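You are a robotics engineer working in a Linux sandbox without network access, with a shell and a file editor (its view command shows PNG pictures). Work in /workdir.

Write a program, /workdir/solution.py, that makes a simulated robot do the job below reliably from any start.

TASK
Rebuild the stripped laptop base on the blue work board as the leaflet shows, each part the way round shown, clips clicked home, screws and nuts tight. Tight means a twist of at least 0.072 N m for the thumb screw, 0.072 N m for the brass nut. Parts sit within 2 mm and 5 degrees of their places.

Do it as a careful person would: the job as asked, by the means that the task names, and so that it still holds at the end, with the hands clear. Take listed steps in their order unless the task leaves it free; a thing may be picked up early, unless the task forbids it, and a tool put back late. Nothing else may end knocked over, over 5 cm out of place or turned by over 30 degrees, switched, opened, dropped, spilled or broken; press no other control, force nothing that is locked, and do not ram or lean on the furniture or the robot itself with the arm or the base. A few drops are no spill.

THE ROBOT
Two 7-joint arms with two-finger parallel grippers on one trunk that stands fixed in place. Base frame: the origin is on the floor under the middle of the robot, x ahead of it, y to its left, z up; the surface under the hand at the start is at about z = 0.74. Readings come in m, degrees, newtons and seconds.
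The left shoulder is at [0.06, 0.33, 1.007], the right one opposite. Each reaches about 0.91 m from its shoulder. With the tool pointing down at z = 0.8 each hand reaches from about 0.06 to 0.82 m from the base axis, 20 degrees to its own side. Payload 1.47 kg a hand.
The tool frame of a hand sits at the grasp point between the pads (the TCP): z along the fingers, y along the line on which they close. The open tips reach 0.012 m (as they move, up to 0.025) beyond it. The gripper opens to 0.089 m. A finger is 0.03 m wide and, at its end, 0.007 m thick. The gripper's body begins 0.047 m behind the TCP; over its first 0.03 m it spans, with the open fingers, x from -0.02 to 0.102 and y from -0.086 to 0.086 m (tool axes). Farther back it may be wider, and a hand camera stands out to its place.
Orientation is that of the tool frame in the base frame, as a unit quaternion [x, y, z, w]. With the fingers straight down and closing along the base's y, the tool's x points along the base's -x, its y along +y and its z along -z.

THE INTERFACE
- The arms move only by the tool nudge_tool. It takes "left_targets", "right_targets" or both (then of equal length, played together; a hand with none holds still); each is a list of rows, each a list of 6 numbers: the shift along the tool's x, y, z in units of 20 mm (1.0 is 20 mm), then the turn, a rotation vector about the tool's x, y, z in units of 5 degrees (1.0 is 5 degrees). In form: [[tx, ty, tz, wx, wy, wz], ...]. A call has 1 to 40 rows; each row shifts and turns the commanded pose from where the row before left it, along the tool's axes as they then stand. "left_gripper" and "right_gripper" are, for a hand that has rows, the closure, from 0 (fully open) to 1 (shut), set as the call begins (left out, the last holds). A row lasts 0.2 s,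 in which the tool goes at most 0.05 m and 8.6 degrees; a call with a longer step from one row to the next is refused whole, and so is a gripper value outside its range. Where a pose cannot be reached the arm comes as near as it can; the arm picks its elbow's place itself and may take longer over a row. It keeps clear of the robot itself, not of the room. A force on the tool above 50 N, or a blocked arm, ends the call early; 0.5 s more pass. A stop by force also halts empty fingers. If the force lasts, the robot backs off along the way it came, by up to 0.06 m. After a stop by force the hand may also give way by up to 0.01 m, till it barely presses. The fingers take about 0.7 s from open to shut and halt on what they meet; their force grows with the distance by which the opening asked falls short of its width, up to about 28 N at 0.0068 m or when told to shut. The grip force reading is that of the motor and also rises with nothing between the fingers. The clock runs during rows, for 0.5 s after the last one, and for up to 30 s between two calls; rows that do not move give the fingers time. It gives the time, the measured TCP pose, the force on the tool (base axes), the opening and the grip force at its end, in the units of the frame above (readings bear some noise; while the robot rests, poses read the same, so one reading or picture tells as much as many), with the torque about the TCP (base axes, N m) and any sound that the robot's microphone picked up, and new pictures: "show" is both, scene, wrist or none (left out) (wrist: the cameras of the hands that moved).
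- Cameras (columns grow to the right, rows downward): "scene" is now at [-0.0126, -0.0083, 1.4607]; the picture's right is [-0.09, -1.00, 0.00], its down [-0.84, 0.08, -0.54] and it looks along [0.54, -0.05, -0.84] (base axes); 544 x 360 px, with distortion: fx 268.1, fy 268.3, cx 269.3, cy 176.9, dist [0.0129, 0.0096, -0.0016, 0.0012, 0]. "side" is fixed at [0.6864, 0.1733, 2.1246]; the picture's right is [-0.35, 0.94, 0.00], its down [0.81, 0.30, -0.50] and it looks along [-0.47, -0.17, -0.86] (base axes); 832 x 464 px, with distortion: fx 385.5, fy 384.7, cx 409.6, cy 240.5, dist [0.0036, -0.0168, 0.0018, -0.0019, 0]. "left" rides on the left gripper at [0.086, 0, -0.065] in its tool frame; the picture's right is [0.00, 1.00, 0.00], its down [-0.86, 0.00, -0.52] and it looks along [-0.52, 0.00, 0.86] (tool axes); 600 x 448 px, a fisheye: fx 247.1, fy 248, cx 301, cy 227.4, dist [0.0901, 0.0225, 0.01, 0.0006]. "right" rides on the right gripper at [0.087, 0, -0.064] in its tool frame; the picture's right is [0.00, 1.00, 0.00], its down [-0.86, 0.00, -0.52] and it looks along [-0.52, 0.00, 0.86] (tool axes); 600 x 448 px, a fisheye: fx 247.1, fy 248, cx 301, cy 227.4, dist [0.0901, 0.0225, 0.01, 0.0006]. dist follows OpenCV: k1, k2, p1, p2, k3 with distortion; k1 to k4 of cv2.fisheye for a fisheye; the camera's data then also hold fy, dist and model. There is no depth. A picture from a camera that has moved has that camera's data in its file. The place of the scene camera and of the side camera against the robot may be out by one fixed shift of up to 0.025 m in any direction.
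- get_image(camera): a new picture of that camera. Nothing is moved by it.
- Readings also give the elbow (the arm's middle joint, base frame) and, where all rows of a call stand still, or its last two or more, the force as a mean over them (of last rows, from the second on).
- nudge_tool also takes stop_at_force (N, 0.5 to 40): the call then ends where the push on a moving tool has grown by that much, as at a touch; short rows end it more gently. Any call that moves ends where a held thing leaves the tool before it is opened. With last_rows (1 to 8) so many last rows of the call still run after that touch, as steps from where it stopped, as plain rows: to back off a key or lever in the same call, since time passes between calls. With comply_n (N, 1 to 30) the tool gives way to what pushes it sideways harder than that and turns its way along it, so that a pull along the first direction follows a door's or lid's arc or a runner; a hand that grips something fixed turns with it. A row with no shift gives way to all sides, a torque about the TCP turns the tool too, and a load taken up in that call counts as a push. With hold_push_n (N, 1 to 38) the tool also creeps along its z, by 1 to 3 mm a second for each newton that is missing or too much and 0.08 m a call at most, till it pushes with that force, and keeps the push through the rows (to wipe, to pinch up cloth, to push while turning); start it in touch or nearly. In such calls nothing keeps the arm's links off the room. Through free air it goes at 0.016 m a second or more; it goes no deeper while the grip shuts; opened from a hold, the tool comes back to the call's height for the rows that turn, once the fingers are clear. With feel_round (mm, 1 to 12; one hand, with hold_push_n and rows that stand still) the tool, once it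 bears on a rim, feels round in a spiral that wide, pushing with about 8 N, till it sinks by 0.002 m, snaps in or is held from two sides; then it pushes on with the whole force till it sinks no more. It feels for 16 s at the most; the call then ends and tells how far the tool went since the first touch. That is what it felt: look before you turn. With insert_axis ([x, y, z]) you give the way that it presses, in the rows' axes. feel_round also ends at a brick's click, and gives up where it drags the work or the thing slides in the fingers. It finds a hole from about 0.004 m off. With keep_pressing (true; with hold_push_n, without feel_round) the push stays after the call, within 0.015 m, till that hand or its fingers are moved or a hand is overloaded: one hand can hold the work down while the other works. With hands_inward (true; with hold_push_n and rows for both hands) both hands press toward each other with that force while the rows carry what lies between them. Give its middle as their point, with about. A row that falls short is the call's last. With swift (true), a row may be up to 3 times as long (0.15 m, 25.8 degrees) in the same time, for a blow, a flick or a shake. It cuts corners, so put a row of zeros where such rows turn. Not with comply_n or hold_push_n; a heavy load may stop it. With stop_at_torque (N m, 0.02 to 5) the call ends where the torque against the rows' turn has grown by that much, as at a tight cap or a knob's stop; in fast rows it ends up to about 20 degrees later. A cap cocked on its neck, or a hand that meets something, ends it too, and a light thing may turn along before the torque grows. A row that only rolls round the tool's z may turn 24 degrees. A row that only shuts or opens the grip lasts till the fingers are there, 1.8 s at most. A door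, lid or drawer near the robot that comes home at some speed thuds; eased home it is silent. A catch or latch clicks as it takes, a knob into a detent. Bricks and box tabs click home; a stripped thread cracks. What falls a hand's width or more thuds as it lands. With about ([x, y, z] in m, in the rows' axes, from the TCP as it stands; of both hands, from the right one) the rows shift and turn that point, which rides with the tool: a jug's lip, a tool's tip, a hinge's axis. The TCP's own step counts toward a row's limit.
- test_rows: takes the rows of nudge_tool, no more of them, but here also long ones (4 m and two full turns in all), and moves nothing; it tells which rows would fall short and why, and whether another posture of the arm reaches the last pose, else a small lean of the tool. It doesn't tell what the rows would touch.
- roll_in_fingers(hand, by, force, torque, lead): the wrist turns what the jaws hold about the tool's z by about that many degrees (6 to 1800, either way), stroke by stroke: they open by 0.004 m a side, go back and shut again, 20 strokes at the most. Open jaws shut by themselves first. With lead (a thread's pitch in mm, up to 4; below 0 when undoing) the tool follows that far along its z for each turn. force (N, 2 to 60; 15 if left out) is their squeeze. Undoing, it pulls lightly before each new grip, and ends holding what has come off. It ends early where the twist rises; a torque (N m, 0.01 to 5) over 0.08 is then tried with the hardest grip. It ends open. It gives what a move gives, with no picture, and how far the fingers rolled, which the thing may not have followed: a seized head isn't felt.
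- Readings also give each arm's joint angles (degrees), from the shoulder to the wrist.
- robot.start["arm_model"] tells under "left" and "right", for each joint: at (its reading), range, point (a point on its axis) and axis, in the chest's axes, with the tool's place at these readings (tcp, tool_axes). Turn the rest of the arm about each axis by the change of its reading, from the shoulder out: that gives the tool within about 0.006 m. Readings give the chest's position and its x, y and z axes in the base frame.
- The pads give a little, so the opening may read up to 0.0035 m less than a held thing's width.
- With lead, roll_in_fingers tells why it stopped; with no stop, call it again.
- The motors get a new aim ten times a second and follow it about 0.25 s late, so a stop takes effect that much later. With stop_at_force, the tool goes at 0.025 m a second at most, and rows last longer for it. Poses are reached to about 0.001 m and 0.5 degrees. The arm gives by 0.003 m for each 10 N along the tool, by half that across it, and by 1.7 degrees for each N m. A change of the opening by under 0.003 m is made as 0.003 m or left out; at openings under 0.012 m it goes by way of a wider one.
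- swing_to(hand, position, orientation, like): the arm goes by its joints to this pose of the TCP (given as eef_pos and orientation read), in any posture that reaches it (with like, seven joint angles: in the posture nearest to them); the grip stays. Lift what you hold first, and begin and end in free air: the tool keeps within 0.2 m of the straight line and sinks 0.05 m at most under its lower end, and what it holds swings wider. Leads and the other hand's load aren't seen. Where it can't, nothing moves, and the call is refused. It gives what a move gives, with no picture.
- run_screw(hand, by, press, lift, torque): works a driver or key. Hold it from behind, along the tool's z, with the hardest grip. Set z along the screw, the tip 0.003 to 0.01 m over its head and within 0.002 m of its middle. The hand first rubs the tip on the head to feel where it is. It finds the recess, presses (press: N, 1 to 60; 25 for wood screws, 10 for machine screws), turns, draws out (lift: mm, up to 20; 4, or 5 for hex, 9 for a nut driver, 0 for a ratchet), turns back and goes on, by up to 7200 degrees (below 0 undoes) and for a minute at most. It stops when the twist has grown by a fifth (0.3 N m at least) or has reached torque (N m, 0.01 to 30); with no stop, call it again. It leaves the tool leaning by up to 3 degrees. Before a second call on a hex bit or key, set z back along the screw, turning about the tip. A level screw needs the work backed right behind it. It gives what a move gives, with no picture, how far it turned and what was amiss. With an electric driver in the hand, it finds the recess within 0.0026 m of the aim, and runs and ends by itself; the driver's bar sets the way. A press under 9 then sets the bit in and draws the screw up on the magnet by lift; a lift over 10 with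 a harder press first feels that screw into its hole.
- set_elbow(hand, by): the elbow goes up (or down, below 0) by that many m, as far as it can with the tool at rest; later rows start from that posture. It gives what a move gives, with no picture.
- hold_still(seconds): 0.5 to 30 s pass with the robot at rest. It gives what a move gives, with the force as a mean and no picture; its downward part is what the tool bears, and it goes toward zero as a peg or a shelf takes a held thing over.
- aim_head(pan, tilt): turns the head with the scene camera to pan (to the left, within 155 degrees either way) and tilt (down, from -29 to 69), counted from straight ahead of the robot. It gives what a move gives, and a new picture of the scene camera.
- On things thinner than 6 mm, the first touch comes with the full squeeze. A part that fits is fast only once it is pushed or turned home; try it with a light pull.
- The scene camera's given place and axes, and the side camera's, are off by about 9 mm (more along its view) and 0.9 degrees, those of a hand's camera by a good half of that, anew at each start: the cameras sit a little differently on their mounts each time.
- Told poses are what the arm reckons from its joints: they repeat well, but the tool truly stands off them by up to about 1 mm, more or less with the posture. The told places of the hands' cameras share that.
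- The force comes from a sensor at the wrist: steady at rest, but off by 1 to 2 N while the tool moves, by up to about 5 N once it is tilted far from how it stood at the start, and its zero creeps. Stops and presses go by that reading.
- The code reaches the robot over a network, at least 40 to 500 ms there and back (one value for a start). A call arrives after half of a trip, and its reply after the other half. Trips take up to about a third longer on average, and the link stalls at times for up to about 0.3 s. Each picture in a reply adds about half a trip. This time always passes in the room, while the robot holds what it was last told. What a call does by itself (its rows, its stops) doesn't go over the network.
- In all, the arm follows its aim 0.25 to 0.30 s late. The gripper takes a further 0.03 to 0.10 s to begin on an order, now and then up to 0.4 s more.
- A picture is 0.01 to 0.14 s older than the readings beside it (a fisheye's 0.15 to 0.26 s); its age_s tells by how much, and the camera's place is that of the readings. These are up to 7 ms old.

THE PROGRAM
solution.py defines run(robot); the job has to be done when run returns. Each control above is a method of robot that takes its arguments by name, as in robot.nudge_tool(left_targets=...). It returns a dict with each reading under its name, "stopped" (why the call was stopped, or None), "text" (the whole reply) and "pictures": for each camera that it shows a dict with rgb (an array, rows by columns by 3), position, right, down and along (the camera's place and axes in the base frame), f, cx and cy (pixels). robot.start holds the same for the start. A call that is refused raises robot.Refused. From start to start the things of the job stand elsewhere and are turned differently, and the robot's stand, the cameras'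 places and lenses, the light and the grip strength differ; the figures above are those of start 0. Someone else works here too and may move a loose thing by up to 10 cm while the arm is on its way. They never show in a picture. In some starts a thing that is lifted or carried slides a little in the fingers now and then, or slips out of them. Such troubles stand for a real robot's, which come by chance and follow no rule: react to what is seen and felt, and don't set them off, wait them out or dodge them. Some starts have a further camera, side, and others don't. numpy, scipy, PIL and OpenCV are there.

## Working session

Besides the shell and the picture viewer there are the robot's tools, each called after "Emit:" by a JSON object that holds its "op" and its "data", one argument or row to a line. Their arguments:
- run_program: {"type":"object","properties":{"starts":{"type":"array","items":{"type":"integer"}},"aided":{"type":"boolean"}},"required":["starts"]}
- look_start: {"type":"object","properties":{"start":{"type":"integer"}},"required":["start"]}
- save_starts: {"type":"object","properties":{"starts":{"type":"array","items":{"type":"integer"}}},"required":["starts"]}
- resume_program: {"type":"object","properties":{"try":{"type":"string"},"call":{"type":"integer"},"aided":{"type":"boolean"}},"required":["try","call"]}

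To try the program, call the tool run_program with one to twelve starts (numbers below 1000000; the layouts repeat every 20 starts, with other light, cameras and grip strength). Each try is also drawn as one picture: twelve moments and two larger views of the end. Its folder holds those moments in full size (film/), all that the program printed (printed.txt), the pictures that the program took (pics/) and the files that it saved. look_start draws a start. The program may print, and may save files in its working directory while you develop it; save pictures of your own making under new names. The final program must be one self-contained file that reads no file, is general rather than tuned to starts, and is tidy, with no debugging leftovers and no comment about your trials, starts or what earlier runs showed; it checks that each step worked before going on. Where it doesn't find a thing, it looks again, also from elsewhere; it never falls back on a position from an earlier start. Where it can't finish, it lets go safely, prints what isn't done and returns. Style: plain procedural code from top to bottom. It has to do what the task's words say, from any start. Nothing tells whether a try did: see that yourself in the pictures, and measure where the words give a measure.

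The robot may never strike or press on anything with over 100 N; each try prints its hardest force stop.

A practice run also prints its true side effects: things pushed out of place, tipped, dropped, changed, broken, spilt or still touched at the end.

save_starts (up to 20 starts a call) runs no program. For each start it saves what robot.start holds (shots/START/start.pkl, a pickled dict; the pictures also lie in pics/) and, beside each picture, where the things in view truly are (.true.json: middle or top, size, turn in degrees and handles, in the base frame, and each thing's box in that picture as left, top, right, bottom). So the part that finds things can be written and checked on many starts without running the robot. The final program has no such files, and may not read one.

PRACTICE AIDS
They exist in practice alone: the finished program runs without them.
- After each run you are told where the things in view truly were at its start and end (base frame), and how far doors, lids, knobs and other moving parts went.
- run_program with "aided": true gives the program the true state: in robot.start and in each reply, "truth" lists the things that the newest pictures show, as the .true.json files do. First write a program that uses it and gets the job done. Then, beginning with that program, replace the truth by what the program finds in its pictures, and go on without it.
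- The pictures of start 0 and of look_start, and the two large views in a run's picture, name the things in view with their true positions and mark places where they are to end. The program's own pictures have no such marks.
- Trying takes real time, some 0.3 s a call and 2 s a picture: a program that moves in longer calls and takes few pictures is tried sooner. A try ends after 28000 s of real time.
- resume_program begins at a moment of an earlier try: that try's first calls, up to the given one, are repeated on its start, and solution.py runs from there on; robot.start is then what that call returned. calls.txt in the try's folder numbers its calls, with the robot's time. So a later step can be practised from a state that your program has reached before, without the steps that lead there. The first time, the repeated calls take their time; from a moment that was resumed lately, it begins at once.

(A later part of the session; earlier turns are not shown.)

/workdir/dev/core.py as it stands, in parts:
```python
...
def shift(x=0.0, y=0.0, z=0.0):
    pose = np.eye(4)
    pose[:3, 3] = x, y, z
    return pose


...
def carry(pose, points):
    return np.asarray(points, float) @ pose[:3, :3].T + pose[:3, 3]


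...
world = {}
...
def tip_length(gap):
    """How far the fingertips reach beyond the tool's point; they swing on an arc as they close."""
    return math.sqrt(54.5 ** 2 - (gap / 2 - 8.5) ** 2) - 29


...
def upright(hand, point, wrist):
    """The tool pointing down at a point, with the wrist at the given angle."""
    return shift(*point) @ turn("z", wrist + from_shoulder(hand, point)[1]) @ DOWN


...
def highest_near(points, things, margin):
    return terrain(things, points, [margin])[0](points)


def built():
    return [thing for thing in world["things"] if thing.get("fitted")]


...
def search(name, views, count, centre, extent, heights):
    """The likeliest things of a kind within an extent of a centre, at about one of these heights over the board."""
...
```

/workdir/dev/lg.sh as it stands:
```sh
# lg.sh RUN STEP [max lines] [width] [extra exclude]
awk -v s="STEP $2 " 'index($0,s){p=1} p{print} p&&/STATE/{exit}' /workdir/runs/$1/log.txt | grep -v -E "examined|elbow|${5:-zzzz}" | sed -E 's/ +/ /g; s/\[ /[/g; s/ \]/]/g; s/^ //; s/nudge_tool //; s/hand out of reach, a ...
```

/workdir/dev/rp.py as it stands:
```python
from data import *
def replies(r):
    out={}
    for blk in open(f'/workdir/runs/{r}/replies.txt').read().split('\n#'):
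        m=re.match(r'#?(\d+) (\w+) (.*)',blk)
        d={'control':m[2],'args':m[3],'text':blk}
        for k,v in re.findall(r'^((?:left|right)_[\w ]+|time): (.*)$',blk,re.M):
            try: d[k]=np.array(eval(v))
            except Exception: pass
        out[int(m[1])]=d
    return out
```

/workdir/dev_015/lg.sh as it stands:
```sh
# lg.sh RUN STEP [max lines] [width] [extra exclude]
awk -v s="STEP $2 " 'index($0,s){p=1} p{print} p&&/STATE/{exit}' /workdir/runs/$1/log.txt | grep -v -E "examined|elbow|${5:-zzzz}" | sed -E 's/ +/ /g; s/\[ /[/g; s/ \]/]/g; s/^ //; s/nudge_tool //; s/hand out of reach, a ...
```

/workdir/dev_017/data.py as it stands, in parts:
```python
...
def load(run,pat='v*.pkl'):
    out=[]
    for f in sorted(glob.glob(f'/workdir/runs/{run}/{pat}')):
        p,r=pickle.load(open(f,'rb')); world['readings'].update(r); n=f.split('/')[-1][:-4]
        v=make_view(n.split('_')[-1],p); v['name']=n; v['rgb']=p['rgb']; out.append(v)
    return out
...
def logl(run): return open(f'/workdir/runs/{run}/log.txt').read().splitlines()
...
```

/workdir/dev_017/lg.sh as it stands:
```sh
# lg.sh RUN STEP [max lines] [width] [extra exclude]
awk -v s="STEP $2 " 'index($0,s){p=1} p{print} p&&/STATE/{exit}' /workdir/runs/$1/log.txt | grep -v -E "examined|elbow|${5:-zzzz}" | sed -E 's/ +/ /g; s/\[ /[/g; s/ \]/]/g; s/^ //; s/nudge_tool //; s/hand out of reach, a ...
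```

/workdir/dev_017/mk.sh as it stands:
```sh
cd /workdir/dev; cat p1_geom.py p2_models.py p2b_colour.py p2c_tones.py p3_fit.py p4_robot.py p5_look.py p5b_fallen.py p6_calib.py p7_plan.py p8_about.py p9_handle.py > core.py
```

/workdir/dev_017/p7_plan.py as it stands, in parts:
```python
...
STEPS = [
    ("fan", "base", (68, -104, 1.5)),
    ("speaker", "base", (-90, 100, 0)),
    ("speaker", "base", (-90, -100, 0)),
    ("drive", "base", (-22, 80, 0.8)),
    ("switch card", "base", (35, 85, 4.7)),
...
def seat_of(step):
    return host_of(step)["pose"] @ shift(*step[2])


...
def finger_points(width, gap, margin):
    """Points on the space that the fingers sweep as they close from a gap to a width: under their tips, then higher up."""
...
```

```bash
cd /workdir/dev; for r in 145 156; do echo == $r; sh lg.sh 017_start$r 8 400 200 | grep -v -e " plan " -e host -e " back " | grep -E "stroke|edge|roll|sweep|STATE" | cut -c1-200 | sed -E 's/stopped in row ([0-9]+) \((left|right) hand\): the torque grew by the amount asked;/STOP/' | awk '!/!! STOP/' | head -75; done
```

```text
== 145
308 p106 558.2 stroke 49.78 [-0.11 0.52 -0.17] 12.00 [-0.2 2.7 0.2] [0.07 0.01 0.]
310 p106 566.5 stroke 50.07 [-0.11 -0.18 -0.27] 12.00 [0. 0.2 0.2] [-0.01 0.06 -0.01]
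312 p106 574.7 stroke 49.87 [-0.11 0.32 -0.37] 12.40 [-0.2 -0.3 0.2] [0.02 0.07 -0.02]
314 p106 582.9 stroke 50.11 [-0.71 -0.18 -0.47] 12.00 [0.3 0. -1.3] [0.03 0.02 0.01]
316 p106 585.8 sweep 9 40 133
320 p106 597.4 edge 92.75 [-0.63 -0.62 0.07] 12.40 [-1.4 0.2 0.3] [0.02 0.05 0.03]
322 p106 604.5 edge 92.43 [-0.28 -0.21 -0.] 12.40 [-2.2 0.5 0.2] [-0.01 0.1 0.02]
324 p106 612.1 edge 92.60 [-0.46 -0.32 -0.67] 12.00 [-1.1 0. 0.5] [0.03 0.07 0.]
326 p106 619.3 edge 92.41 [-0.48 -0.61 -0.1] 12.00 [0.1 -2.6 1.4] [0. -0.02 -0.02]
328 p106 626.5 edge 92.47 [-0.28 0.49 0.14] 12.00 [-0.9 0.5 3.3] [-0.01 0.05 0.03]
330 p106 634.5 edge 92.25 [-0.11 -0.21 -0.36] 12.00 [-0.9 0.4 -0.4] [0. 0.14 0.]
332 p106 642.2 edge 92.61 [-0.36 -0.02 0.3] 12.00 [0.9 -1.4 1.8] [-0.01 -0.05 -0.01]
334 p106 649.4 edge 92.93 [-0.01 0.18 -0.5] 12.00 [-0.7 1.4 0.4] [0.07 0.04 0.03]
336 p106 656.6 edge 92.72 [0.37 -0.02 -0.52] 12.00 [-0.9 -0.2 0.3] [-0.04 0.14 -0.02]
338 p106 664.2 edge 92.44 [0.02 0.29 0.22] 12.40 [1.5 1.3 0.4] [-0.01 0. -0.02]
340 p106 671.4 edge 92.53 [0.24 -0.52 -0.14] 12.40 [1.3 0.2 0.9] [0.02 -0.07 -0.03]
342 p106 678.8 edge 92.96 [-0.01 0.68 -0.19] 12.40 [0.5 0.1 0.3] [0.03 0. -0.04]
344 p106 686.0 edge 92.23 [-0.01 -0.41 -0.05] 12.40 [-1. 0.1 0.3] [0.04 0.04 0.04]
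346 p106 693.3 edge 92.74 [0.47 0.28 -0.39] 12.40 [-1.2 -0.1 0.4] [0. 0.06 0.06]
348 p106 700.5 edge 92.41 [0.12 -0.01 -0.19] 12.40 [-0.2 -0.8 1.4] [0.03 -0.02 0.02]
350 p106 707.6 edge 92.25 [0.19 0.09 -0.16] 12.40 [0.1 -0.1 0.6] [0.04 0.02 0.04]
352 p106 714.8 edge 92.41 [-0.08 -0.21 0.35] 12.00 [0.1 0.6 1.2] [0.02 -0.06 0.02]
354 p106 722.0 edge 92.79 [0.07 0.68 0.27] 12.00 [0.1 1.1 0.2] [0.05 0.03 0.03]
356 p106 729.2 edge 92.49 [0.02 0.99 -0.15] 12.00 [0.7 0.2 0.3] [0.01 0.01 0.05]
358 p106 736.8 edge 92.91 [-0.11 -0.22 -0.15] 12.00 [2. 0.2 1.6] [0.03 -0.03 0.]
360 p106 744.0 edge 92.26 [-0.01 -0.01 -0.19] 12.00 [0.2 0.5 0.3] [0.01 0.04 0.02]
362 p106 751.6 edge 92.24 [-0.01 -0.21 -0.25] 12.00 [-0.3 0.3 0.6] [-0.01 -0.04 0.02]
364 p106 759.1 edge 92.45 [-0.18 0.19 -0.22] 12.00 [1.3 1.1 0.6] [0.04 -0.02 -0.03]
366 p106 764.0 edge -0.85 [-0.41 0.13 -0.38] 12.40 [-0.2 0.2 0.7] [0.01 0.02 -0.06]
368 p106 769.5 edge 92.50 [0.02 1.09 -0.14] 12.00 [-0.3 1. 0.3] [-0.03 0.09 -0.02]
370 p106 777.4 edge 92.23 [0.09 -0.31 0.36] 12.40 [0.3 0.4 0.2] [-0.01 -0.02 0.03]
372 p106 785.2 edge 92.41 [0.02 -0.21 0.21] 12.40 [-0.5 0.4 0.7] [-0.03 0.04 -0.02]
374 p106 792.9 edge 92.44 [0.02 0.29 0.05] 12.40 [0.7 1. 0.5] [-0.07 -0.06 -0.04]
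376 p106 800.4 edge 92.27 [-0.21 -0.01 -0.7] 12.40 [0.3 1.1 0.1] [-0.03 0. 0.01]
378 p106 807.4 edge 92.64 [-0.06 0.68 -0.22] 12.40 [-1.2 0.2 0.3] [-0.06 0.06 0.02]
380 p106 815.0 edge 92.26 [-0.11 -0.11 0.35] 12.40 [0.6 1.1 0.5] [-0.03 0.01 0.]
382 p106 822.5 edge 92.62 [0.04 0.58 0.31] 12.40 [0.1 1.5 0.3] [-0.03 -0.05 0.02]
384 p106 830.1 edge 92.46 [0.12 0.69 0.09] 12.40 [-0.5 0.2 0.7] [-0.05 0. 0.01]
386 p106 837.5 edge 92.30 [-0.01 0.59 0.06] 12.40 [0. 0.4 0.7] [0. -0.04 0.03]
392 p106 859.8 !! roll_in_fingers fingers rolled: 0.0 | strokes: 2 | stopped: the twist at the wrist rose to the torque asked for
393 p106 872.2 !! roll_in_fingers fingers rolled: 21.0 | strokes: 2 | stopped: the twist at the wrist rose to the torque asked for
399 p106 883.2 stroke 290.53 [0.09 -0.18 -0.2] 12.40 [-0.8 0.3 0.6] [-0.03 -0.04 0.]
401 p106 885.6 sweep 9 40 133
405 p106 901.2 edge 92.09 [0.07 -0.01 0.12] 12.40 [-1.2 0.3 0.7] [-0.03 0. 0.01]
407 p106 908.2 edge 92.24 [-0.01 -0.31 -0.37] 12.40 [-0.2 0.9 0.2] [-0.07 0. 0.02]
409 p106 915.4 edge 92.64 [-0.06 0.78 0.24] 12.40 [-0.4 0.2 0.1] [-0.05 0.05 0.03]
411 p106 922.7 edge 92.24 [0.09 -0.21 0.51] 12.40 [1.1 0.9 0.3] [-0.07 -0.07 0.01]
413 p106 929.8 edge 92.78 [-0.03 0.38 0.4] 12.40 [-1.2 0.1 0.3] [-0.05 0.04 0.06]
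415 p106 937.0 edge 92.70 [-0.13 -0.82 0.14] 12.40 [-0.3 0.5 0.9] [-0.04 -0.05 0.03]
417 p106 944.2 edge 92.26 [-0.11 -0.11 0.04] 12.40 [0. 0.4 0.4] [-0.06 0.01 0.05]
419 p106 951.4 edge 92.69 [-0.03 -0.92 -0.3] 12.40 [-1.7 -0.1 0.6] [-0.09 0.03 0.05]
421 p106 958.3 edge 92.50 [-0.18 0.99 -0.14] 12.40 [0.8 1.5 0.2] [-0.04 -0.01 0.05]
423 p106 965.5 edge 92.63 [-0.26 0.38 -0.15] 12.40 [-0.4 0.6 0.3] [-0.03 -0.04 0.06]
425 p106 972.6 edge 92.45 [-0.08 0.39 0.57] 12.40 [-1.7 -0.3 0.4] [-0.04 0. 0.09]
427 p106 979.8 edge 92.41 [-0.38 -0.51 0.34] 12.00 [-0.1 0.4 0.7] [-0.04 -0.02 0.05]
429 p106 987.4 edge 92.62 [-0.16 0.38 -0.29] 12.00 [-1. 0.2 0.3] [-0.02 0.02 0.06]
431 p106 994.6 edge 92.26 [-0.11 -0.01 0.14] 12.00 [-1.1 0.1 0.3] [-0.06 0.02 0.09]
433 p106 1002.1 edge 92.29 [-0.11 0.29 -0.15] 12.00 [0. 0.6 0.2] [-0.01 0. 0.07]
435 p106 1009.1 edge 92.43 [-0.08 -0.01 -0.71] 12.00 [-0.4 1.1 0.4] [-0.04 -0.03 0.03]
437 p106 1016.7 edge 92.33 [0.19 1.19 0.24] 12.00 [0.6 1.2 0.4] [-0.04 -0.1 0.02]
439 p106 1022.4 edge 25.25 [0.73 -0.09 3.02] 4.00 [-0.5 0.4 1.] [-0.05 0.01 -0.01]
445 p106 1043.7 !! roll_in_fingers fingers rolled: 2.0 | strokes: 2 | stopped: the twist at the wrist rose to the torque asked for
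446 p106 1055.1 !! roll_in_fingers fingers rolled: 1.0 | strokes: 2 | stopped: the twist at the wrist rose to the torque asked for
544 p137 1245.3 stroke 50.17 [0.33 0.07 -0.14] 12.40 [-0.5 -0.4 1.] [0. 0.01 -0.01]
546 p137 1252.7 stroke 49.78 [0.33 -0.23 0.06] 12.40 [0. 0.3 0.3] [-0.01 -0.02 0.03]
548 p137 1260.2 stroke 49.92 [0.33 0.07 0.16] 12.40 [-0.1 0.1 0.2] [-0.07 0.05 -0.02]
550 p137 1267.4 stroke 50.09 [0.33 -0.13 0.06] 12.40 [0. -0.3 0.3] [-0.04 0.04 -0.02]
552 p137 1269.5 sweep 9 40 133
556 p137 1281.0 edge 92.60 [0.48 0.64 0.16] 12.00 [0.4 -0.1 0.4] [-0.03 -0.01 0.01]
558 p137 1288.3 edge 92.58 [0.08 0.04 -0.31] 12.00 [0.8 0.4 0.3] [-0.04 0.03 -0.01]
560 p137 1295.7 edge 92.74 [0.31 0.23 -0.35] 12.00 [0.1 0.7 0.1] [-0.01 0.02 0.]
562 p137 1302.9 edge 92.41 [-0.14 -0.26 -0.07] 12.00 [0.1 0.1 0.3] [-0.02 -0.05 -0.03]
564 p137 1310.6 edge 92.26 [0.13 0.24 0.02] 12.00 [0.9 0.8 0.3] [-0.01 -0.07 -0.04]
566 p137 1318.0 edge 92.78 [0.11 0.53 -0.17] 12.00 [-0.2 0.1 0.4] [-0.06 -0.03 -0.03]
568 p137 1325.6 edge 92.61 [0.28 0.64 -0.17] 12.00 [0.9 0.6 0.4] [-0.02 -0.07 -0.03]
== 156
288 p099 580.2 stroke 50.05 [-0.42 -0.39 -0.54] 12.30 [0.4 0.1 -0.4] [0.01 0.1 -0.01]
290 p099 588.0 stroke 49.83 [-0.42 0.31 -0.34] 12.00 [-0.2 0.7 -0.2] [-0.12 0.12 0.01]
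292 p099 595.5 stroke 49.83 [-0.32 0.31 -0.24] 12.30 [0.3 0.5 -0.4] [-0.1 0.1 -0.01]
294 p099 602.5 stroke 199.22 [-0.52 -0.09 -0.24] 12.00 [0.3 0.9 -0.2] [-0.08 0.11 0.]
296 p099 605.0 sweep 9 40 133
300 p099 618.9 edge 92.37 [-0.69 -0.52 -0.26] 12.30 [0.1 -1.3 0.4] [-0.04 0.15 -0.01]
302 p099 626.6 edge 92.68 [-0.25 0.37 -0.16] 12.30 [-1.2 0.7 -0.2] [-0.05 0.15 0.01]
304 p099 634.4 edge 92.61 [0.05 -0.23 -0.43] 12.30 [-0.7 1.4 -0.2] [-0.07 0.16 0.01]
306 p099 642.0 edge 92.27 [0. -0.41 0.84] 12.00 [1.2 -1.5 3.] [-0.11 0.08 -0.02]
308 p099 650.7 edge 92.24 [-0.51 -0.01 -0.33] 12.00 [2. 0.8 -0.4] [-0.05 0.1 -0.02]
310 p099 659.1 edge 92.39 [-0.19 -0.02 0.28] 12.00 [-0.9 -1.2 2.4] [-0.07 0.08 -0.01]
312 p099 666.7 edge 92.34 [-0.39 -0.62 -0.52] 12.30 [-2.5 -1.1 0.8] [-0.12 0.12 0.06]
314 p099 674.3 edge 92.91 [-0.61 -0.14 -0.51] 12.30 [-1.2 0.3 0.1] [-0.05 0.15 0.]
316 p099 682.8 edge 91.95 [-0.15 -0.19 -0.23] 12.30 [0.7 0.6 -0.9] [-0.05 0.12 0.]
318 p099 691.2 edge 92.66 [-0.55 -0.03 -0.09] 12.30 [1. -1.7 -0.1] [-0.1 0.09 -0.01]
320 p099 698.8 edge 92.35 [-0.3 0.29 0.24] 12.30 [1.8 -1.6 0.] [-0.05 0.14 -0.01]
322 p099 706.5 edge 92.50 [-0.27 0.18 -0.33] 12.30 [0.7 1.2 -0.2] [-0.02 0.15 -0.02]
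324 p099 714.1 edge 92.30 [-0.4 -0.31 -0.18] 12.30 [-1.6 0.7 0.6] [-0.11 0.11 0.05]
326 p099 721.8 edge 92.66 [-0.25 0.17 0.1] 12.30 [-2.4 0.5 0.6] [-0.12 0.15 0.1]
328 p099 729.3 edge 92.21 [-0.41 -0.31 -0.38] 12.00 [0.1 0.3 -0.1] [0.01 0.15 0.03]
330 p099 736.9 edge 92.44 [-0.19 0.58 -0.11] 12.30 [1.2 0.2 -0.3] [-0.04 0.12 0.]
332 p099 744.4 edge 92.38 [-0.09 -0.02 0.07] 12.30 [-0.2 1.7 -0.9] [-0.11 0.12 0.02]
334 p099 752.4 edge 92.62 [-0.25 -0.33 -0.11] 12.30 [-2. -0.2 0.2] [-0.05 0.13 0.03]
336 p099 760.4 edge 92.43 [-0.37 -0.72 -0.13] 12.30 [-1.3 0.5 0.3] [-0.05 0.12 0.04]
338 p099 767.9 edge 92.26 [-0.11 0.39 -0.03] 12.30 [-0.5 0.8 -0.3] [-0.06 0.06 0.01]
340 p099 775.5 edge 92.47 [-0.17 -0.12 -0.13] 12.30 [-1.1 0.6 0.2] [-0.05 0.1 0.02]
342 p099 783.1 edge 92.57 [-0.25 -0.83 -0.19] 12.30 [-0.2 0.7 0.6] [-0.09 0.14 0.02]
344 p099 790.9 edge 92.54 [0.13 0.78 -0.42] 12.30 [0.2 0.9 -0.6] [-0.06 0.18 0.04]
346 p099 799.1 edge 92.09 [-0.03 0.4 -0.38] 12.30 [0.9 1.1 -0.6] [-0.07 0.05 0.03]
348 p099 806.6 edge 92.35 [0.2 0.49 0.28] 12.30 [0.1 0.4 -0.3] [-0.03 0.08 0.03]
350 p099 814.2 edge 92.29 [-0.2 -0.31 -0.17] 12.30 [0.4 0.6 -0.3] [-0.05 -0.01 0.08]
352 p099 821.7 edge 92.37 [-0.39 -0.32 -0.32] 12.30 [-0.1 0.2 -0.4] [-0.04 0.08 0.03]
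354 p099 829.3 edge 92.30 [0. -0.11 0.58] 12.30 [1.1 0.4 -0.2] [-0.02 0.06 0.03]
356 p099 837.0 edge 92.81 [-0.02 0.16 0.35] 12.30 [1. 1.6 -0.5] [-0.12 -0.04 0.04]
358 p099 845.0 edge 92.26 [0.19 0.59 0.08] 12.00 [1. -0.5 -0.6] [-0.01 0.1 0.09]
360 p099 852.6 edge 92.26 [-0.01 0.49 -0.28] 12.00 [-0.5 0.9 -0.5] [-0.04 0.17 0.04]
362 p099 860.6 edge 92.53 [0.03 0.58 0.08] 12.00 [-0.5 0.4 0.1] [-0.08 0.03 0.02]
364 p099 867.9 edge 92.65 [0.05 0.17 0.08] 12.00 [1. 0.8 -0.2] [-0.12 0.08 0.07]
366 p099 875.8 edge 92.64 [0.05 0.07 -0.32] 12.00 [3.8 1.2 -0.7] [-0.06 0.05 0.04]
372 p099 900.2 !! roll_in_fingers fingers rolled: 1.0 | strokes: 2 | stopped: the twist at the wrist rose to the torque asked for
373 p099 911.8 !! roll_in_fingers fingers rolled: 1.0 | strokes: 2 | stopped: the twist at the wrist rose to the torque asked for
379 p099 926.1 stroke 49.74 [-0.42 -0.49 0.] 12.30 [-1.1 -1.4 1.2] [-0.13 0.14 0.02]
381 p099 934.0 stroke 50.07 [-0.02 -0.29 -0.3] 12.30 [-1. -0.3 0.2] [-0.07 0.12 -0.02]
383 p099 941.9 stroke 50.22 [-0.12 -0.29 -0.3] 12.30 [-0.7 0.5 0.3] [-0.05 0.07 0.04]
385 p099 949.7 stroke 49.80 [-0.12 -0.19 -0.4] 12.30 [0.3 1. -0.5] [-0.12 0.12 0.03]
387 p099 952.3 sweep 9 40 133
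391 p099 964.5 edge 92.49 [-0.39 0.98 -0.08] 12.00 [0.2 0.4 -0.1] [-0.12 0.12 0.]
393 p099 972.5 edge 92.46 [-0.19 0.78 0.08] 12.00 [0.7 0. -0.4] [-0.08 0.1 -0.03]
395 p099 980.1 edge 92.66 [-0.65 -0.13 -0.16] 12.30 [-0.5 0.9 -0.5] [-0.05 0.16 -0.01]
397 p099 987.7 edge 92.27 [-0.41 0.29 -0.2] 12.30 [-0.5 0.9 -0.1] [-0.04 0.11 -0.02]
399 p099 995.7 edge 92.44 [-0.47 -0.62 -0.32] 12.30 [-0.2 1. -0.5] [-0.09 0.04 0.01]
401 p099 1003.2 edge 92.62 [-0.15 -0.23 -0.43] 12.30 [-2.7 -0.2 0.9] [-0.06 0.08 0.07]
403 p099 1010.9 edge 92.50 [-0.47 -0.02 0.18] 12.30 [0.4 0. 0.6] [-0.11 0.04 -0.01]
405 p099 1018.9 edge 92.72 [0.15 0.97 -0.32] 12.30 [-0.1 0.6 -0.6] [-0.14 0.06 0.01]
407 p099 1026.5 edge 92.51 [-0.17 0.28 -0.31] 12.30 [-1.6 0.4 -0.2] [-0.03 0.05 0.05]
409 p099 1034.1 edge 92.37 [-0.19 -0.22 -0.08] 12.30 [-2.2 1. -0.4] [-0.06 0.09 0.06]
411 p099 1042.2 edge 92.69 [0.25 0.77 -0.26] 12.30 [0.3 0.3 -0.2] [-0.02 0.13 0.04]
413 p099 1050.1 edge 92.69 [0.35 0.77 0.46] 12.30 [3.5 0.9 -0.5] [-0.08 0.04 0.04]
415 p099 1058.2 edge 92.50 [-0.07 0.28 -0.15] 12.30 [-0.1 0.7 -0.4] [-0.08 0.12 0.02]
417 p099 1066.1 edge 92.67 [-0.05 0.37 -0.02] 12.30 [0.6 0.2 0.8] [-0.02 0.04 0.03]
419 p099 1073.7 edge 92.64 [-0.25 -0.13 -0.32] 12.30 [1.3 -0.3 0.3] [-0.03 0.09 0.01]
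421 p099 1081.3 edge 92.49 [-0.07 0.18 -0.31] 12.30 [2.1 0.8 0.] [-0.11 0.03 0.03]
423 p099 1088.9 edge 92.24 [0.09 0.29 -0.29] 12.30 [-0.6 0.7 0.] [-0.12 0.1 0.08]
425 p099 1096.5 edge 92.43 [-0.17 -0.52 0.17] 12.30 [1.6 -1. 0.3] [-0.1 0.04 0.03]
427 p099 1104.5 edge 92.23 [-0.21 -0.01 -0.1] 12.30 [-0.8 0.4 -0.1] [-0.07 0.05 0.09]
429 p099 1112.2 edge 92.70 [0.05 0.67 0.12] 12.30 [-1.8 1. -0.3] [-0.13 0.1 0.06]
431 p099 1119.5 edge 92.24 [-0.01 0.19 -0.06] 12.30 [-0.5 0.9 -0.9] [-0.06 0.07 0.08]
433 p099 1127.1 edge 92.50 [0.33 0.48 -0.07] 12.30 [-1.3 0.8 0.1] [-0.12 0.03 0.05]
435 p099 1134.6 edge 92.44 [-0.17 -0.42 -0.06] 12.30 [-0.8 0.3 -0.1] [-0.03 0.04 0.05]
437 p099 1142.4 edge 92.51 [-0.07 0.38 0.17] 12.30 [-0.8 0.5 0.] [-0.06 0.07 0.1]
439 p099 1149.9 edge 92.63 [0.05 -0.03 0.2] 12.30 [1.5 1.4 0.3] [-0.12 -0.03 0.04]
441 p099 1157.2 edge 92.64 [-0.05 -0.03 -0.2] 12.30 [-1.6 0.2 -0.5] [-0.05 0.09 0.08]
443 p099 1164.8 edge 92.43 [-0.39 0.28 0.4] 12.30 [1.9 0.6 -0.2] [-0.01 0.1 0.05]
445 p099 1172.4 edge 92.65 [0.05 0.17 -0.13] 12.30 [-0.5 0.5 -0.3] [-0.05 0.14 0.08]
447 p099 1180.1 edge 92.13 [-0.43 0.5 -0.39] 12.30 [0.8 1.2 -0.8] [-0.06 0.06 0.06]
```

```bash
cd /workdir/dev; cat data.py | cut -c1-200 | head -60; for r in 140 142 144 145 147 148 149 152 154 155 156 158; do echo -n "$r "; grep -h "grasp_force" ../runs/017_start$r/replies.txt | sed -E 's/.*: //' | sort -n | tail -40 | head -1; done
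```

```text
import sys,glob,pickle,time,json,re; sys.path.insert(0,'/workdir/dev')
import core
from core import *
import view as V
np.set_printoptions(precision=2,suppress=True,linewidth=170)
O={0:(0,0),1:(-50,100),11:(-50,100),2:(100,50),3:(100,200),4:(-50,150),5:(50,150),8:(50,150),12:(50,150),6:(0,200),18:(0,200),7:(100,150),9:(50,50),10:(100,100),15:(100,100),17:(100,100),13:(-50,0),14
def true_base(s): return shift(490+O[s%20][0],-80+O[s%20][1],751)
def begin(start):
    world.clear(); world.update(readings=dict(start),mounts={},rays={},aims={},failed=[],upset=False,snapped=False,slipped=False)
def load(run,pat='v*.pkl'):
    out=[]
    for f in sorted(glob.glob(f'/workdir/runs/{run}/{pat}')):
        p,r=pickle.load(open(f,'rb')); world['readings'].update(r); n=f.split('/')[-1][:-4]
        v=make_view(n.split('_')[-1],p); v['name']=n; v['rgb']=p['rgb']; out.append(v)
    return out
def overlay(view,items,c,size,N=300,g=0.75):
    p=dict(view,rgb=view['picture'].astype(np.uint8),position=view['pose'][:3,3]/1000,right=view['pose'][:3,0],down=view['pose'][:3,1],along=view['pose'][:3,2])
    c=np.array(c)/1000; size/=1000
    im=V.fv(p,c,size,size/N,g); o,ex,ey,n=V.facing(p,c,size,size/N); d=c-p['position']; d/=np.linalg.norm(d)
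    for solids,pose in items:
        pts=carry(pose,outline(solids,pose,view)[0])/1000
        r=pts-p['position']; q=p['position']+r*((c-p['position'])@d/(r@d))[:,None]-o
        for u,v in zip(q@ex/(ex@ex),q@ey/(ey@ey)):
            if 0<=u<n-1 and 0<=v<n-1: im[int(v+.5),int(u+.5)]=(255,0,255)
    return im
NAMES={'laptop speaker':'speaker','red port card':'port card','orange switch card':'switch card','laptop mainboard':'mainboard','socket processor':'processor','laptop heat sink':'heat sink','laptop fa
def truth(s):
    out=[]
    for f in glob.glob(f'/workdir/shots/{s%20}/pics/*.true.json'):
        for t in json.load(open(f))['things']:
            n=[v for k,v in NAMES.items() if k in t['name'] or t['name'].endswith(v)]
            if n and not any(o[0]==n[0] and math.dist(o[1],np.array(t['centre'])*1000)<3 for o in out): out.append((n[0],np.array(t['centre'])*1000,t.get('yaw'),t.get('tilt')))
    return out
def box_middle(name,pose):
    c=corners_of(SHAPES[name]); return carry(pose,(c.min(0)+c.max(0))/2)
def survey008(s):
    M=pickle.load(open('/workdir/dev/mounts008.pkl','rb')); run=f'008_start{s}'; begin(pickle.load(open(f'/workdir/runs/{run}/start.pkl','rb')))
    for h in HANDS: world['mounts'][h]=M[s,h][0]
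    return load(run),M[s,'left'][1]
def pic(run,n):
    k=pickle.load(open(f'/workdir/runs/{run}/p{n:03d}.pkl','rb')); rgb=cv2.imdecode(k['png'],1)
    v=dict(k,picture=rgb.astype(np.float32),rgb=rgb,name=f'p{n}'); v['tones']=tones_of(v['picture'])
    world.setdefault('rays',{})
    if v['camera'] not in world['rays']: world['rays'][v['camera']]=lines_of_sight(v)
    return v
def raw(run,ns,cols=2,scale=1.0,g=0.75,crop=None):
    ims=[]
    for n in ns:
        r,n=(n if isinstance(n,tuple) else (run,n))
        im=V.gam(pic(r,n)['rgb'],g)
        if crop: im=im[crop[1]:crop[3],crop[0]:crop[2]]
        im=cv2.resize(im,None,fx=scale,fy=scale,interpolation=cv2.INTER_CUBIC); cv2.putText(im,f'{r} p{n}',(5,15),0,0.5,(255,255,0)); ims.append(im)
    V.sheet(ims,cols)
def setw(run,v):
    st=pickle.load(open(f'/workdir/runs/{run}/state_stock.pkl','rb'))
    world.update(board=st['board'],things=list(v['things'] or st['things']),mounts=st['mounts'],readings={'arm_model':st['arm_model']})
    world['base']=[t for t in world['things'] if t['name']=='base'][0]
def logl(run): return open(f'/workdir/runs/{run}/log.txt').read().splitlines()
def wire(v,items,c,size,N=420,g=0.6):
    p=dict(v,rgb=v['picture'].astype(np.uint8),position=v['pose'][:3,3]/1000,right=v['pose'][:3,0],down=v['pose'][:3,1],along=v['pose'][:3,2])
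140 23.6
142 27.7
144 27.1
145 23.8
147 27.2
148 27.2
149 27.5
152 27.4
154 23.9
155 27.3
156 26.7
158 27.3
```

```bash
cd /workdir/dev; cat p2_models.py | cut -c1-190 | sed -n 1,140p
```

```text
# ---------------------------------------------------------------- shapes of the things

def prism(ring, z0, z1, top, side=None, place=np.eye(4)):
    """A convex solid: an anticlockwise outline raised from z0 to z1. With z0 == z1 it is a print."""
    ring = np.array(ring, float)
    count = len(ring)
    along = unit(np.roll(ring, -1, 0) - ring)
    normals = np.r_[np.c_[along[:, 1], -along[:, 0], np.zeros(count)], [[0, 0, 1], [0, 0, -1]]]
    printed = z0 == z1
    upper = carry(place, np.c_[ring, np.full(count, z1 + 0.02 * printed)])
    lower = carry(place, np.c_[ring, np.full(count, z0)])
    normals = normals @ place[:3, :3].T
    edges = []
    for i in range(count):
        j = (i + 1) % count
        edges.append((upper[i], upper[j], normals[-2], normals[-2] if printed else normals[i], True))
        if not printed:
            edges.append((lower[i], lower[j], normals[-1], normals[i], True))
            edges.append((lower[j], upper[j], normals[i], normals[j], normals[i] @ normals[j] < 0.6))
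    corners = np.r_[upper, lower]
    middle = (corners.min(0) + corners.max(0)) / 2
    return {"normals": normals, "limits": np.sum(normals * np.r_[upper, upper[:1], lower[:1]], 1),
            "colours": [side or top] * count + [top, side or top], "edges": edges, "corners": corners,
            "middle": middle, "radius": np.linalg.norm(corners - middle, axis=1).max(), "printed": printed}


def arc(x, y, radius, first, last, count):
    angles = np.radians(np.linspace(first, last, count))
    return list(zip(x + radius * np.cos(angles), y + radius * np.sin(angles)))


def box(x0, x1, y0, y1, z0, z1, top, side=None, corner=0.0):
    ring = [(x1, y1), (x0, y1), (x0, y0), (x1, y0)]
    if corner:
        inset = [(x1 - corner, y1 - corner), (x0 + corner, y1 - corner), (x0 + corner, y0 + corner), (x1 - corner, y0 + corner)]
        ring = [p for i, (x, y) in enumerate(inset) for p in arc(x, y, corner, 90 * i, 90 * i + 90, 4)]
    return prism(ring, z0, z1, top, side)


def disc(x, y, radius, z0, z1, top, side=None, place=np.eye(4)):
    count = 24 if radius > 3 else 12
    return prism(arc(x, y, radius * (1 + 3.3 / count ** 2), 0, 360 - 360 / count, count), z0, z1, top, side, place)


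def holes(places, radius, top):
    """The mouths of holes that go through a plate."""
    return [disc(x, side * y, radius, z, z, "hole", place=turn("x", 90 - 90 * side)) for x, y in places for side, z in ((1, top), (-1, 0))]


def oval(half_length, radius, z, colour):
    return prism(arc(0, half_length - radius, radius, 0, 180, 9) + arc(0, radius - half_length, radius, 180, 360, 9), z, z, colour)


def pipe(points, z, radius, colour):
    solids = []
    for (x0, y0), (x1, y1) in zip(points, points[1:]):
        place = shift(x0, y0, z) @ turn("z", math.degrees(math.atan2(y1 - y0, x1 - x0))) @ turn("y", 90)
        solids.append(disc(0, 0, radius, -0.4, math.hypot(x1 - x0, y1 - y0) + 0.4, colour, place=place))
    return solids


def guides(x0, x1, y0, y1, z0, z1, leg, colour):
    """Four angles round the corners of a rectangle."""
    solids = []
    for x, inward_x in ((x0, 1), (x1, -1)):
        for y, inward_y in ((y0, 1), (y1, -1)):
            for length_x, length_y in ((leg, 0), (0, leg)):
                solids.append(box(*sorted([x - 2 * inward_x, x + length_x * inward_x]),
                                  *sorted([y - 2 * inward_y, y + length_y * inward_y]), z0, z1, colour))
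    return solids


def speaker(face, flank, lug_face, trim):
    return [box(-8, 8, -24, 24, 0, 13, face, flank, corner=2),
            box(-6, 6, 24, 35, 0, 4.5, lug_face, "blue"), box(-6, 6, -35, -24, 0, 4.5, lug_face, "blue"),
            *holes([(0, 29.7), (0, -29.7)], 2.3, 4.5), oval(15.4, 5.6, 13.2, trim), oval(12.9, 3.9, 13.21, face)]


SHAPES = {
    "base": [
        box(-105, 105, -150, 150, -3, 0, "shell"),
        box(55, 97, -62, 130, 0, 0, "panel"), box(42, 94, -130, -78, 0, 0, "panel"),
        box(-76, 38, -145, 34.5, 0, 0, "panel"), box(-68, 22, 47, 113.5, 0, 0, "panel"),
        box(-57, 13, 98, 104, 0, 1.6, "black"), box(-57, 13, 56, 62, 0, 1.6, "black"),
        box(17.5, 20.5, 65, 95, 0, 5.5, "any"), box(28, 42, 80, 90, 0, 4.4, "plastic"),
        box(-55, 5, 141, 145.5, 0, 4.4, "plastic"), box(27, 45.7, 128.2, 149, 0, 0, "any"), *guides(29, 43.7, 130.2, 147, 0, 4.3, 9, "any"),
        *[disc(x, y, 4, 0, 4.4, "plastic") for x, y in ((35, 98), (35, 72), (1, 128), (-51, 128))],
        *[disc(x, y, 3.4, 0, 7, "plastic") for x, y in ((28, -138), (6, -20), (-46, -20), (-54, -100), (-8, -92))],
        *[disc(x, y, 4.9, 0, 7, "plastic") for x, y in ((28, 22), (-64, -138))],
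        *[disc(x, y, 2, 0, 13, "any") for x, y in ((28, 22), (-64, -138))],
        *[disc(-90, y, 2.2, 0, 9, "any") for y in (130, 70, -70, -130)],
        *[box(x - 4.4, x + 4.4, y - 4.4, y + 4.4, 0, 7, "brass", "plastic", 1.5) for x, y in ((28, -66), (-64, 22))],
        *guides(52, 100, -66.5, 134.5, 0, 6.8, 16, "plastic"), *guides(39.7, 96.3, -132.3, -75.7, 0, 5.2, 10, "plastic"),
        *guides(-61.4, 17.4, 52.6, 107.4, 0, 5.5, 10, "plastic"),
        *[box(x0, x1, 147.3, 150, 0, top, "shell") for x0, x1, top in ((-105, -64, 11.4), (-64, 27, 4), (48.5, 105, 11.4))],
        *[box(x0, x1, -150, -147.3, 0, top, "shell") for x0, x1, top in ((-105, -47, 11.4), (-47, 0, 7), (0, 105, 11.4))],
        box(-105, -102.3, -147.3, 147.3, 0, 4, "shell"),
        box(102.3, 105, -150, -67, 0, 11.4, "shell"), box(95, 105, 140, 150, 0, 14.3, "shell"), box(95, 105, -150, -145, 0, 14.3, "shell"),
        *[box(*sorted([x * x0, x * 113.5]), *sorted([y * y0, y * 158.5]), -3, 3.5, "shell")
          for x in (1, -1) for y in (1, -1) for x0, y0 in ((106, 120.5), (75, 151))]],
    "fan": [
        prism(arc(10, 10, 18, 0, 90, 8) + [(-28, 28), (-28, -28), (28, -28)], 0, 10, "casing", "black"),
        disc(-1, 1, 16.7, 10, 10, "black"),
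        box(-39, -28, -8, 8, 0, 3, "cream")],
    "speaker": speaker("charcoal", "black", "blue", "trim"),
    "speaker on its side": speaker("shadow", "charcoal", "dark blue", "dull trim"),
    "drive": [
        box(-39, 39, -27, 27, 0, 8, "white", "black", corner=2),
        box(23, 33, -22, 22, 8, 8, "blue"),
        box(35, 39, -13, 13, 8, 8, "gold")],
    "switch card": [
        box(-8, 8, -18, 18, 0, 2, "orange", corner=2),
        box(-7, 7, -7, 7, 2, 9, "steel"),
        disc(0, 0, 4, 9, 9, "black"),
        *holes([(0, 13), (0, -13)], 1.75, 2)],
    "port card": [
        box(-32, 32, -11, 11, 0, 1.6, "red", corner=2),
        box(3, 17, -3, 11, 1.6, 8.6, "steel"), box(-17, -3, -3, 11, 1.6, 8.6, "steel"),
        *holes([(26, -6), (-26, -6)], 1.8, 1.6)],
    "jack": [
        box(-7, 7, -8, 8, 0, 13, "black", "jet"),
        box(-7, 7, 2.2, 8, 13, 13, "orange"),
        box(-5, -1, -7.8, -4.4, 13, 13, "red"),
        disc(0, 6.5, 4.4, 8, 8, "amber", place=turn("z", 180) @ turn("x", 90)),
        disc(0, 6.5, 2.6, 8.01, 8.01, "hole", place=turn("z", 180) @ turn("x", 90))],
    "mainboard": [
        box(-54, 54, -88, 88, 0, 1.6, "green", corner=3),
        *[disc(x, y, 5.2, 1.6, 1.6, "ring") for x, y in ((46, 80), (-46, 80), (46, -8), (-46, -80))],
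        box(13, 35, 8, 68, 1.6, 4.6, "bed"), box(-39, -17, 8, 68, 1.6, 4.6, "bed"),
        box(39.8, 43.6, 11, 65, 1.6, 5.1, "cream"), box(-12.4, -8.6, 11, 65, 1.6, 5.1, "cream"),
        box(-10, 30, -54, -14, 1.6, 4.8, "cream"),
        box(-44.5, -23.5, -38, -14, 1.6, 4.6, "bed"),
        disc(-32, -59, 10, 1.6, 3.6, "bed"), box(-38, -26, -61, -57, 3.6, 3.6, "gold"),
        box(35.4, 44, -48.6, -19.6, 1.6, 8.6, "plastic"),
        box(7, 15, -88, -74, 1.6, 7.6, "steel"), box(-10, 5, -88, -74, 1.6, 8.6, "steel"), box(-28, -13, -88, -74, 1.6, 13.6, "steel"),
        *[disc(10, y, 3, 1.6, 8, "brass") for y in (-6, -62)], *[disc(10, y, 1.4, 8, 13, "steel") for y in (-6, -62)],
        *guides(8.7, 39.3, 3.7, 72.3, 1.6, 6.6, 7, "steel"), *guides(-43.3, -12.7, 3.7, 72.3, 1.6, 6.6, 7, "steel"),
        *guides(-47.8, -20.2, -41.3, -10.7, 1.6, 6.5, 6, "steel")],
    "screw": [
        disc(0, 0, 6.15, -9.6, -1.8, "any", "knurl", turn("x", 180)), disc(0, 0, 3.5, 0, 1.8, "knurl"), disc(0, 0, 1.45, -5.2, 0, "thread")],
```

```bash
cd /workdir/dev; sh mk.sh; sed -n '/^STEPS/,/^$/p;/^def finger_points/,/^$/p;/^def highest_near/,/^$/p;/^def heights_under/,/^$/p;/^ENTRIES/,/^$/p' p7_plan.py p2_models.py | cut -c1-200; cat > t.py <<'E'
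from data import *
st=pickle.load(open('/workdir/runs/017_start140/state_8.pkl','rb'))
world.update(st); world['readings']={'arm_model':st['arm_model']}
step=STEPS[9]; seat=seat_of(step)
print(step, seat[:3,3]-world['base']['pose'][:3,3])
for h in (4,5,6,7):
  point=seat[:3,3]+[0,0,h+tip_length(12)]
  for gap in (16.5,):
    for offset in (0,2,4,6,9,-2,-4,-6,-9):
        wrists=np.arange(0,360,3)
        tips=np.array([carry(upright('right',point,w)@shift(offset,0,0),finger_points(10,gap,0)) for w in wrists])
        free=(highest_near(tips,built(),1)<tips[...,2]+0.8).all(1)
        print(h,gap,offset,''.join('#' if f else '.' for f in free))
E
python t.py
```

```text
STEPS = [
    ("fan", "base", (68, -104, 1.5)),
    ("speaker", "base", (-90, 100, 0)),
    ("speaker", "base", (-90, -100, 0)),
    ("drive", "base", (-22, 80, 0.8)),
    ("switch card", "base", (35, 85, 4.7)),
    ("port card", "base", (-25, 134, 4.7)),
    ("jack", "base", (36.3, 138.5, 0)),
    ("mainboard", "base", (-18, -58, 7)),
    ("screw", "mainboard", (-46, 80, 1.6)),
    ("screw", "mainboard", (46, -8, 1.6)),
    ("processor", "mainboard", (10, -34, 4.6)),
    ("heat sink", "mainboard", (10, -34, 9)),
    ("nut", "mainboard", (10, -6, 10.6)),
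    ("nut", "mainboard", (10, -62, 10.6)),
    ("memory", "mainboard", (24, 38, 4.6)),
    ("memory", "mainboard", (-28, 38, 4.6)),
    ("cell", "mainboard", (-32, -59, 3.6)),
    ("radio card", "mainboard", (-34, -26, 4.6)),
    ("battery", "base", (76, 34, 0)),
]

ENTRIES = {
    "fan": (10, 9, 1.5), "speaker": (9, 7, 1.5), "drive": (5, 9, 2.6), "switch card": (6, 7, 1.5), "port card": (6, 7, 1.5),
    "jack": (4.5, 9, 3), "mainboard": (8, 7, 1.8), "screw": (6, 4, 3.2), "processor": (6, 4, 7), "heat sink": (14, 5, 2.6),
    "nut": (7.5, 4, 4.2), "memory": (3, 6, 1.8), "cell": (4.5, 4, 5), "radio card": (3.5, 4, 3.5), "battery": (7, 9, 2.6),
}

def finger_points(width, gap, margin):
    """Points on the space that the fingers sweep as they close from a gap to a width: under their tips, then higher up."""
    xs = np.linspace(-15 - margin, 15 + margin, 13)
    ys = np.linspace(width / 2 + 1, gap / 2 + 7 + margin, 6)
    tip = tip_length(width)
    points = [(x, y, tip) for x in xs for y in ys] + [(x, y, tip - back) for x in xs[[0, -1]] for y in ys for back in (5, 10, 20, 30)]
    return np.array([(x, side * y, z) for x, y, z in points + [(102, 30, -45), (0, 86, -45)] for side in (1, -1)])

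('screw', 'mainboard', (46, -8, 1.6)) [ 28.61 -66.12   8.54]
4 16.5 0 ........................................................................................................................
4 16.5 2 ........................................................................................................................
4 16.5 4 ........................................................................................................................
4 16.5 6 ........................................................................................................................
4 16.5 9 ........................................................................................................................
4 16.5 -2 ........................................................................................................................
4 16.5 -4 ........................................................................................................................
4 16.5 -6 ........................................................................................................................
4 16.5 -9 ........................................................................................................................
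5 16.5 0 ..............##..........................................................##............................................
5 16.5 2 ...............##........................................................#####..........................................
5 16.5 4 ........................................................................###########.....................................
5 16.5 6 ....................................................................##################..................................
5 16.5 9 .............................................................##############################.............................
5 16.5 -2 ..............####......................................................................................................
5 16.5 -4 ............###########.................................................................................................
5 16.5 -6 ......#####################.............................................................................................
5 16.5 -9 .##############################.........................................................................................
6 16.5 0 ..............##..........................................................##............................................
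6 16.5 2 ...............##........................................................#####..........................................
6 16.5 4 ........................................................................###########.....................................
6 16.5 6 ....................................................................##################..................................
6 16.5 9 .............................................................##############################.............................
6 16.5 -2 ..............####......................................................................................................
6 16.5 -4 ............###########.................................................................................................
6 16.5 -6 ......#####################.............................................................................................
6 16.5 -9 .##############################.........................................................................................
7 16.5 0 ########################################################################################################################
7 16.5 2 ########################################################################################################################
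7 16.5 4 ########################################################################################################################
7 16.5 6 ########################################################################################################################
7 16.5 9 ########################################################################################################################
7 16.5 -2 ########################################################################################################################
7 16.5 -4 ########################################################################################################################
7 16.5 -6 ########################################################################################################################
7 16.5 -9 ########################################################################################################################
```

```bash
cd /workdir/dev; cat > t.py <<'E'
from data import *
import rp
def blocks(run):
    txt=open(f'/workdir/runs/{run}/replies.txt').read()
    out={}
    for m in re.finditer(r'#(\d+) (\w+) (.*?)\n(.*?)(?=\n#\d+ |\Z)',txt,re.S): out[int(m[1])]=(m[2],m[3],m[4])
    return out
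def val(t,k): 
    m=re.search(k+r': (\[.*?\]|[-\d.]+)',t); return np.array(json.loads(m[1]))
for run in sorted(glob.glob('/workdir/runs/01[5-7]_start*')):
    run=run.split('/')[-1]
    L=logl(run); B=blocks(run); seq=None; turned=0
    for l in L:
        w=l.split()
        if len(w)<4: continue
        if w[3]=='stroke': turned+=310-float(w[4])
        if w[3]=='STEP': turned=0
        if w[3]=='sweep':
            if seq: print(seq)
            off=float(w[4]); seq=f'{run[1:3]}.{run[-3:]} o{off:.0f} {w[5]}-{w[6]} t{turned:.0f}:'
        if w[3] in('back','edge'):
            c,a,t=B[int(w[0])]; h='left' if 'left_targets' in a else 'right'
            R=Rotation.from_quat(val(t,h+'_orientation')).as_matrix(); f=val(t,h+'_force'); m=val(t,h+'_moment')
            tw=m[2]+np.cross(off/1000*R[:,0],f)[2]
            if w[3]=='back': base=tw
            else:
                g=val(t,h+'_finger_gap')*1000
                seq+=' '+(f'S{float(w[4]):.0f}' if 'torque grew' in t else f'{100*(tw-base):.0f}')+('!' if g<10.6 else '')
    if seq: print(seq)
E
python t.py
```

```text
15.120 o9 184-271 t780: -1 -2 -2 -1 3 3 4 2 4 5 4 6 S82 S64 1 5 1 4 7 6 7 7 3!
15.120 o9 184-271 t1040: S27 S29
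15.122 o9 181-268 t781: 2 3 -0 2 1 -1 -0 2 3 4 6 9 1!
15.122 o9 181-268 t1041: S23 S86 S30 S33
15.123 o-9 40-133 t1820: 2 -3 -0 S40 S47 S7 S7
16.120 o9 40-133 t261: 1!
16.120 o9 40-133 t260: 0 2!
16.120 o9 40-133 t493: 0 0!
16.120 o9 40-133 t1013: 1!
16.120 o9 40-133 t1274: 1!
16.123 o-9 49-139 t780: -1 -1 -2 -0 -2 0 -2 -1 -3 1 -3 1 S14 3 3 S65 S3
17.140 o9 181-271 t780: 0 3 2 3 -1 2 -0 3 2 3 -0 3 S16 4 S25 5 4 3 10 S6 6 S11 S6 S11
17.142 o-9 61-151 t780: -0 0 -1 -1 -1 S91 2 1 -1 0 -2 -0 2 1!
17.142 o-9 61-151 t1040: 2!
17.144 o9 166-253 t646: -0 2 1 2 1 0 0 -1 -0 2 0 -1 -0 4 4 7 S34 3 4 S13 S10 5 S13 S12 S11
17.145 o9 40-133 t1040: 2 -0 -1 -2 1 -1 0 2 -3 0 -2 -3 3 6 2 5 2 3 7 2 2 1 -2 S-1 -2 4 -3 -4 2 1 0 2 0 3
17.145 o9 40-133 t1060: -0 2 3 2 6 3 5 5 7 6 8 5 6 9 8 3 4 -0!
17.145 o9 40-133 t2100: 2 -1 -0 -2 -3 -3 -1 -3 -1 -2 0 -0 1 -2 -1 3 0 2 1 -1 4 3 2 2 7 4 1 2 -0 2 3 6 6 2
17.145 o9 40-133 t3139: 6 5 5 5 6 6 7 6 11 6 11 12 6 5 5 5 5 6 3 1 5 0 2 5 0 2 -2 -0 -0 0 5 2 -1 0
17.145 o9 40-133 t3938: 8 4 4 4 7 6 5 3 -1 8 5 3 4 4 9 8 9 4 7 8 3 7 8 5 0 5 3 2 5 4 8 8 6 5
17.145 o9 40-133 t4977: -2 8 9 8 7 2 9 8 5 7 3 6 1 7 7 7 4
17.147 o9 175-262 t781: 3 0 2 2 -0 1 1 -1 0 -1 0 -2 S29 S61 S9 S35 S14
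17.148 o9 172-259 t780: 0 1 -0 1 1 1 -1 2 1 -0!
17.148 o9 172-259 t1040: S87 S28 S61 3 S6 S33 S5
17.149 o9 181-268 t781: 2 2 0 -1 -0 1 3 4 4 2 3 5 11 S64 S7 1 -0 6 2!
17.149 o9 181-268 t1041: S11 2 S15 S16 S15
17.152 o9 172-259 t781: -2 -0 -1 0 -0 1 2 0 6 -2 -2 3 5 S31 0 -1 S41 S69 0 S44 S13 S13
17.154 o9 172-262 t780: -1 0 -0 -1 1 -2 0 2 -3 -3
17.155 o9 178-265 t521: 1 0 -2 -0 4 -1 0 4 2 1 1 2 -0 -1 -2 3 S13 S17 S14
17.156 o9 40-133 t891: 1 1 1 1 0 0 6 0 3 2 2 -1 4 10 4 1 3 2 4 1 3 2 4 4 4 9 3 3 6 10 4 2 9 8
17.156 o9 40-133 t1931: 1 -2 0 -2 1 5 -1 0 3 4 4 7 1 4 3 4 8 5 8 5 8 4 3 9 4 7 7 7 6 5 11 6 10 3
17.158 o9 166-253 t780: 2 1 0 2 -0 1 1 -1 0 1 1 5 4 S30 S27 4 S32 S6 1 S11 S9 S8
```

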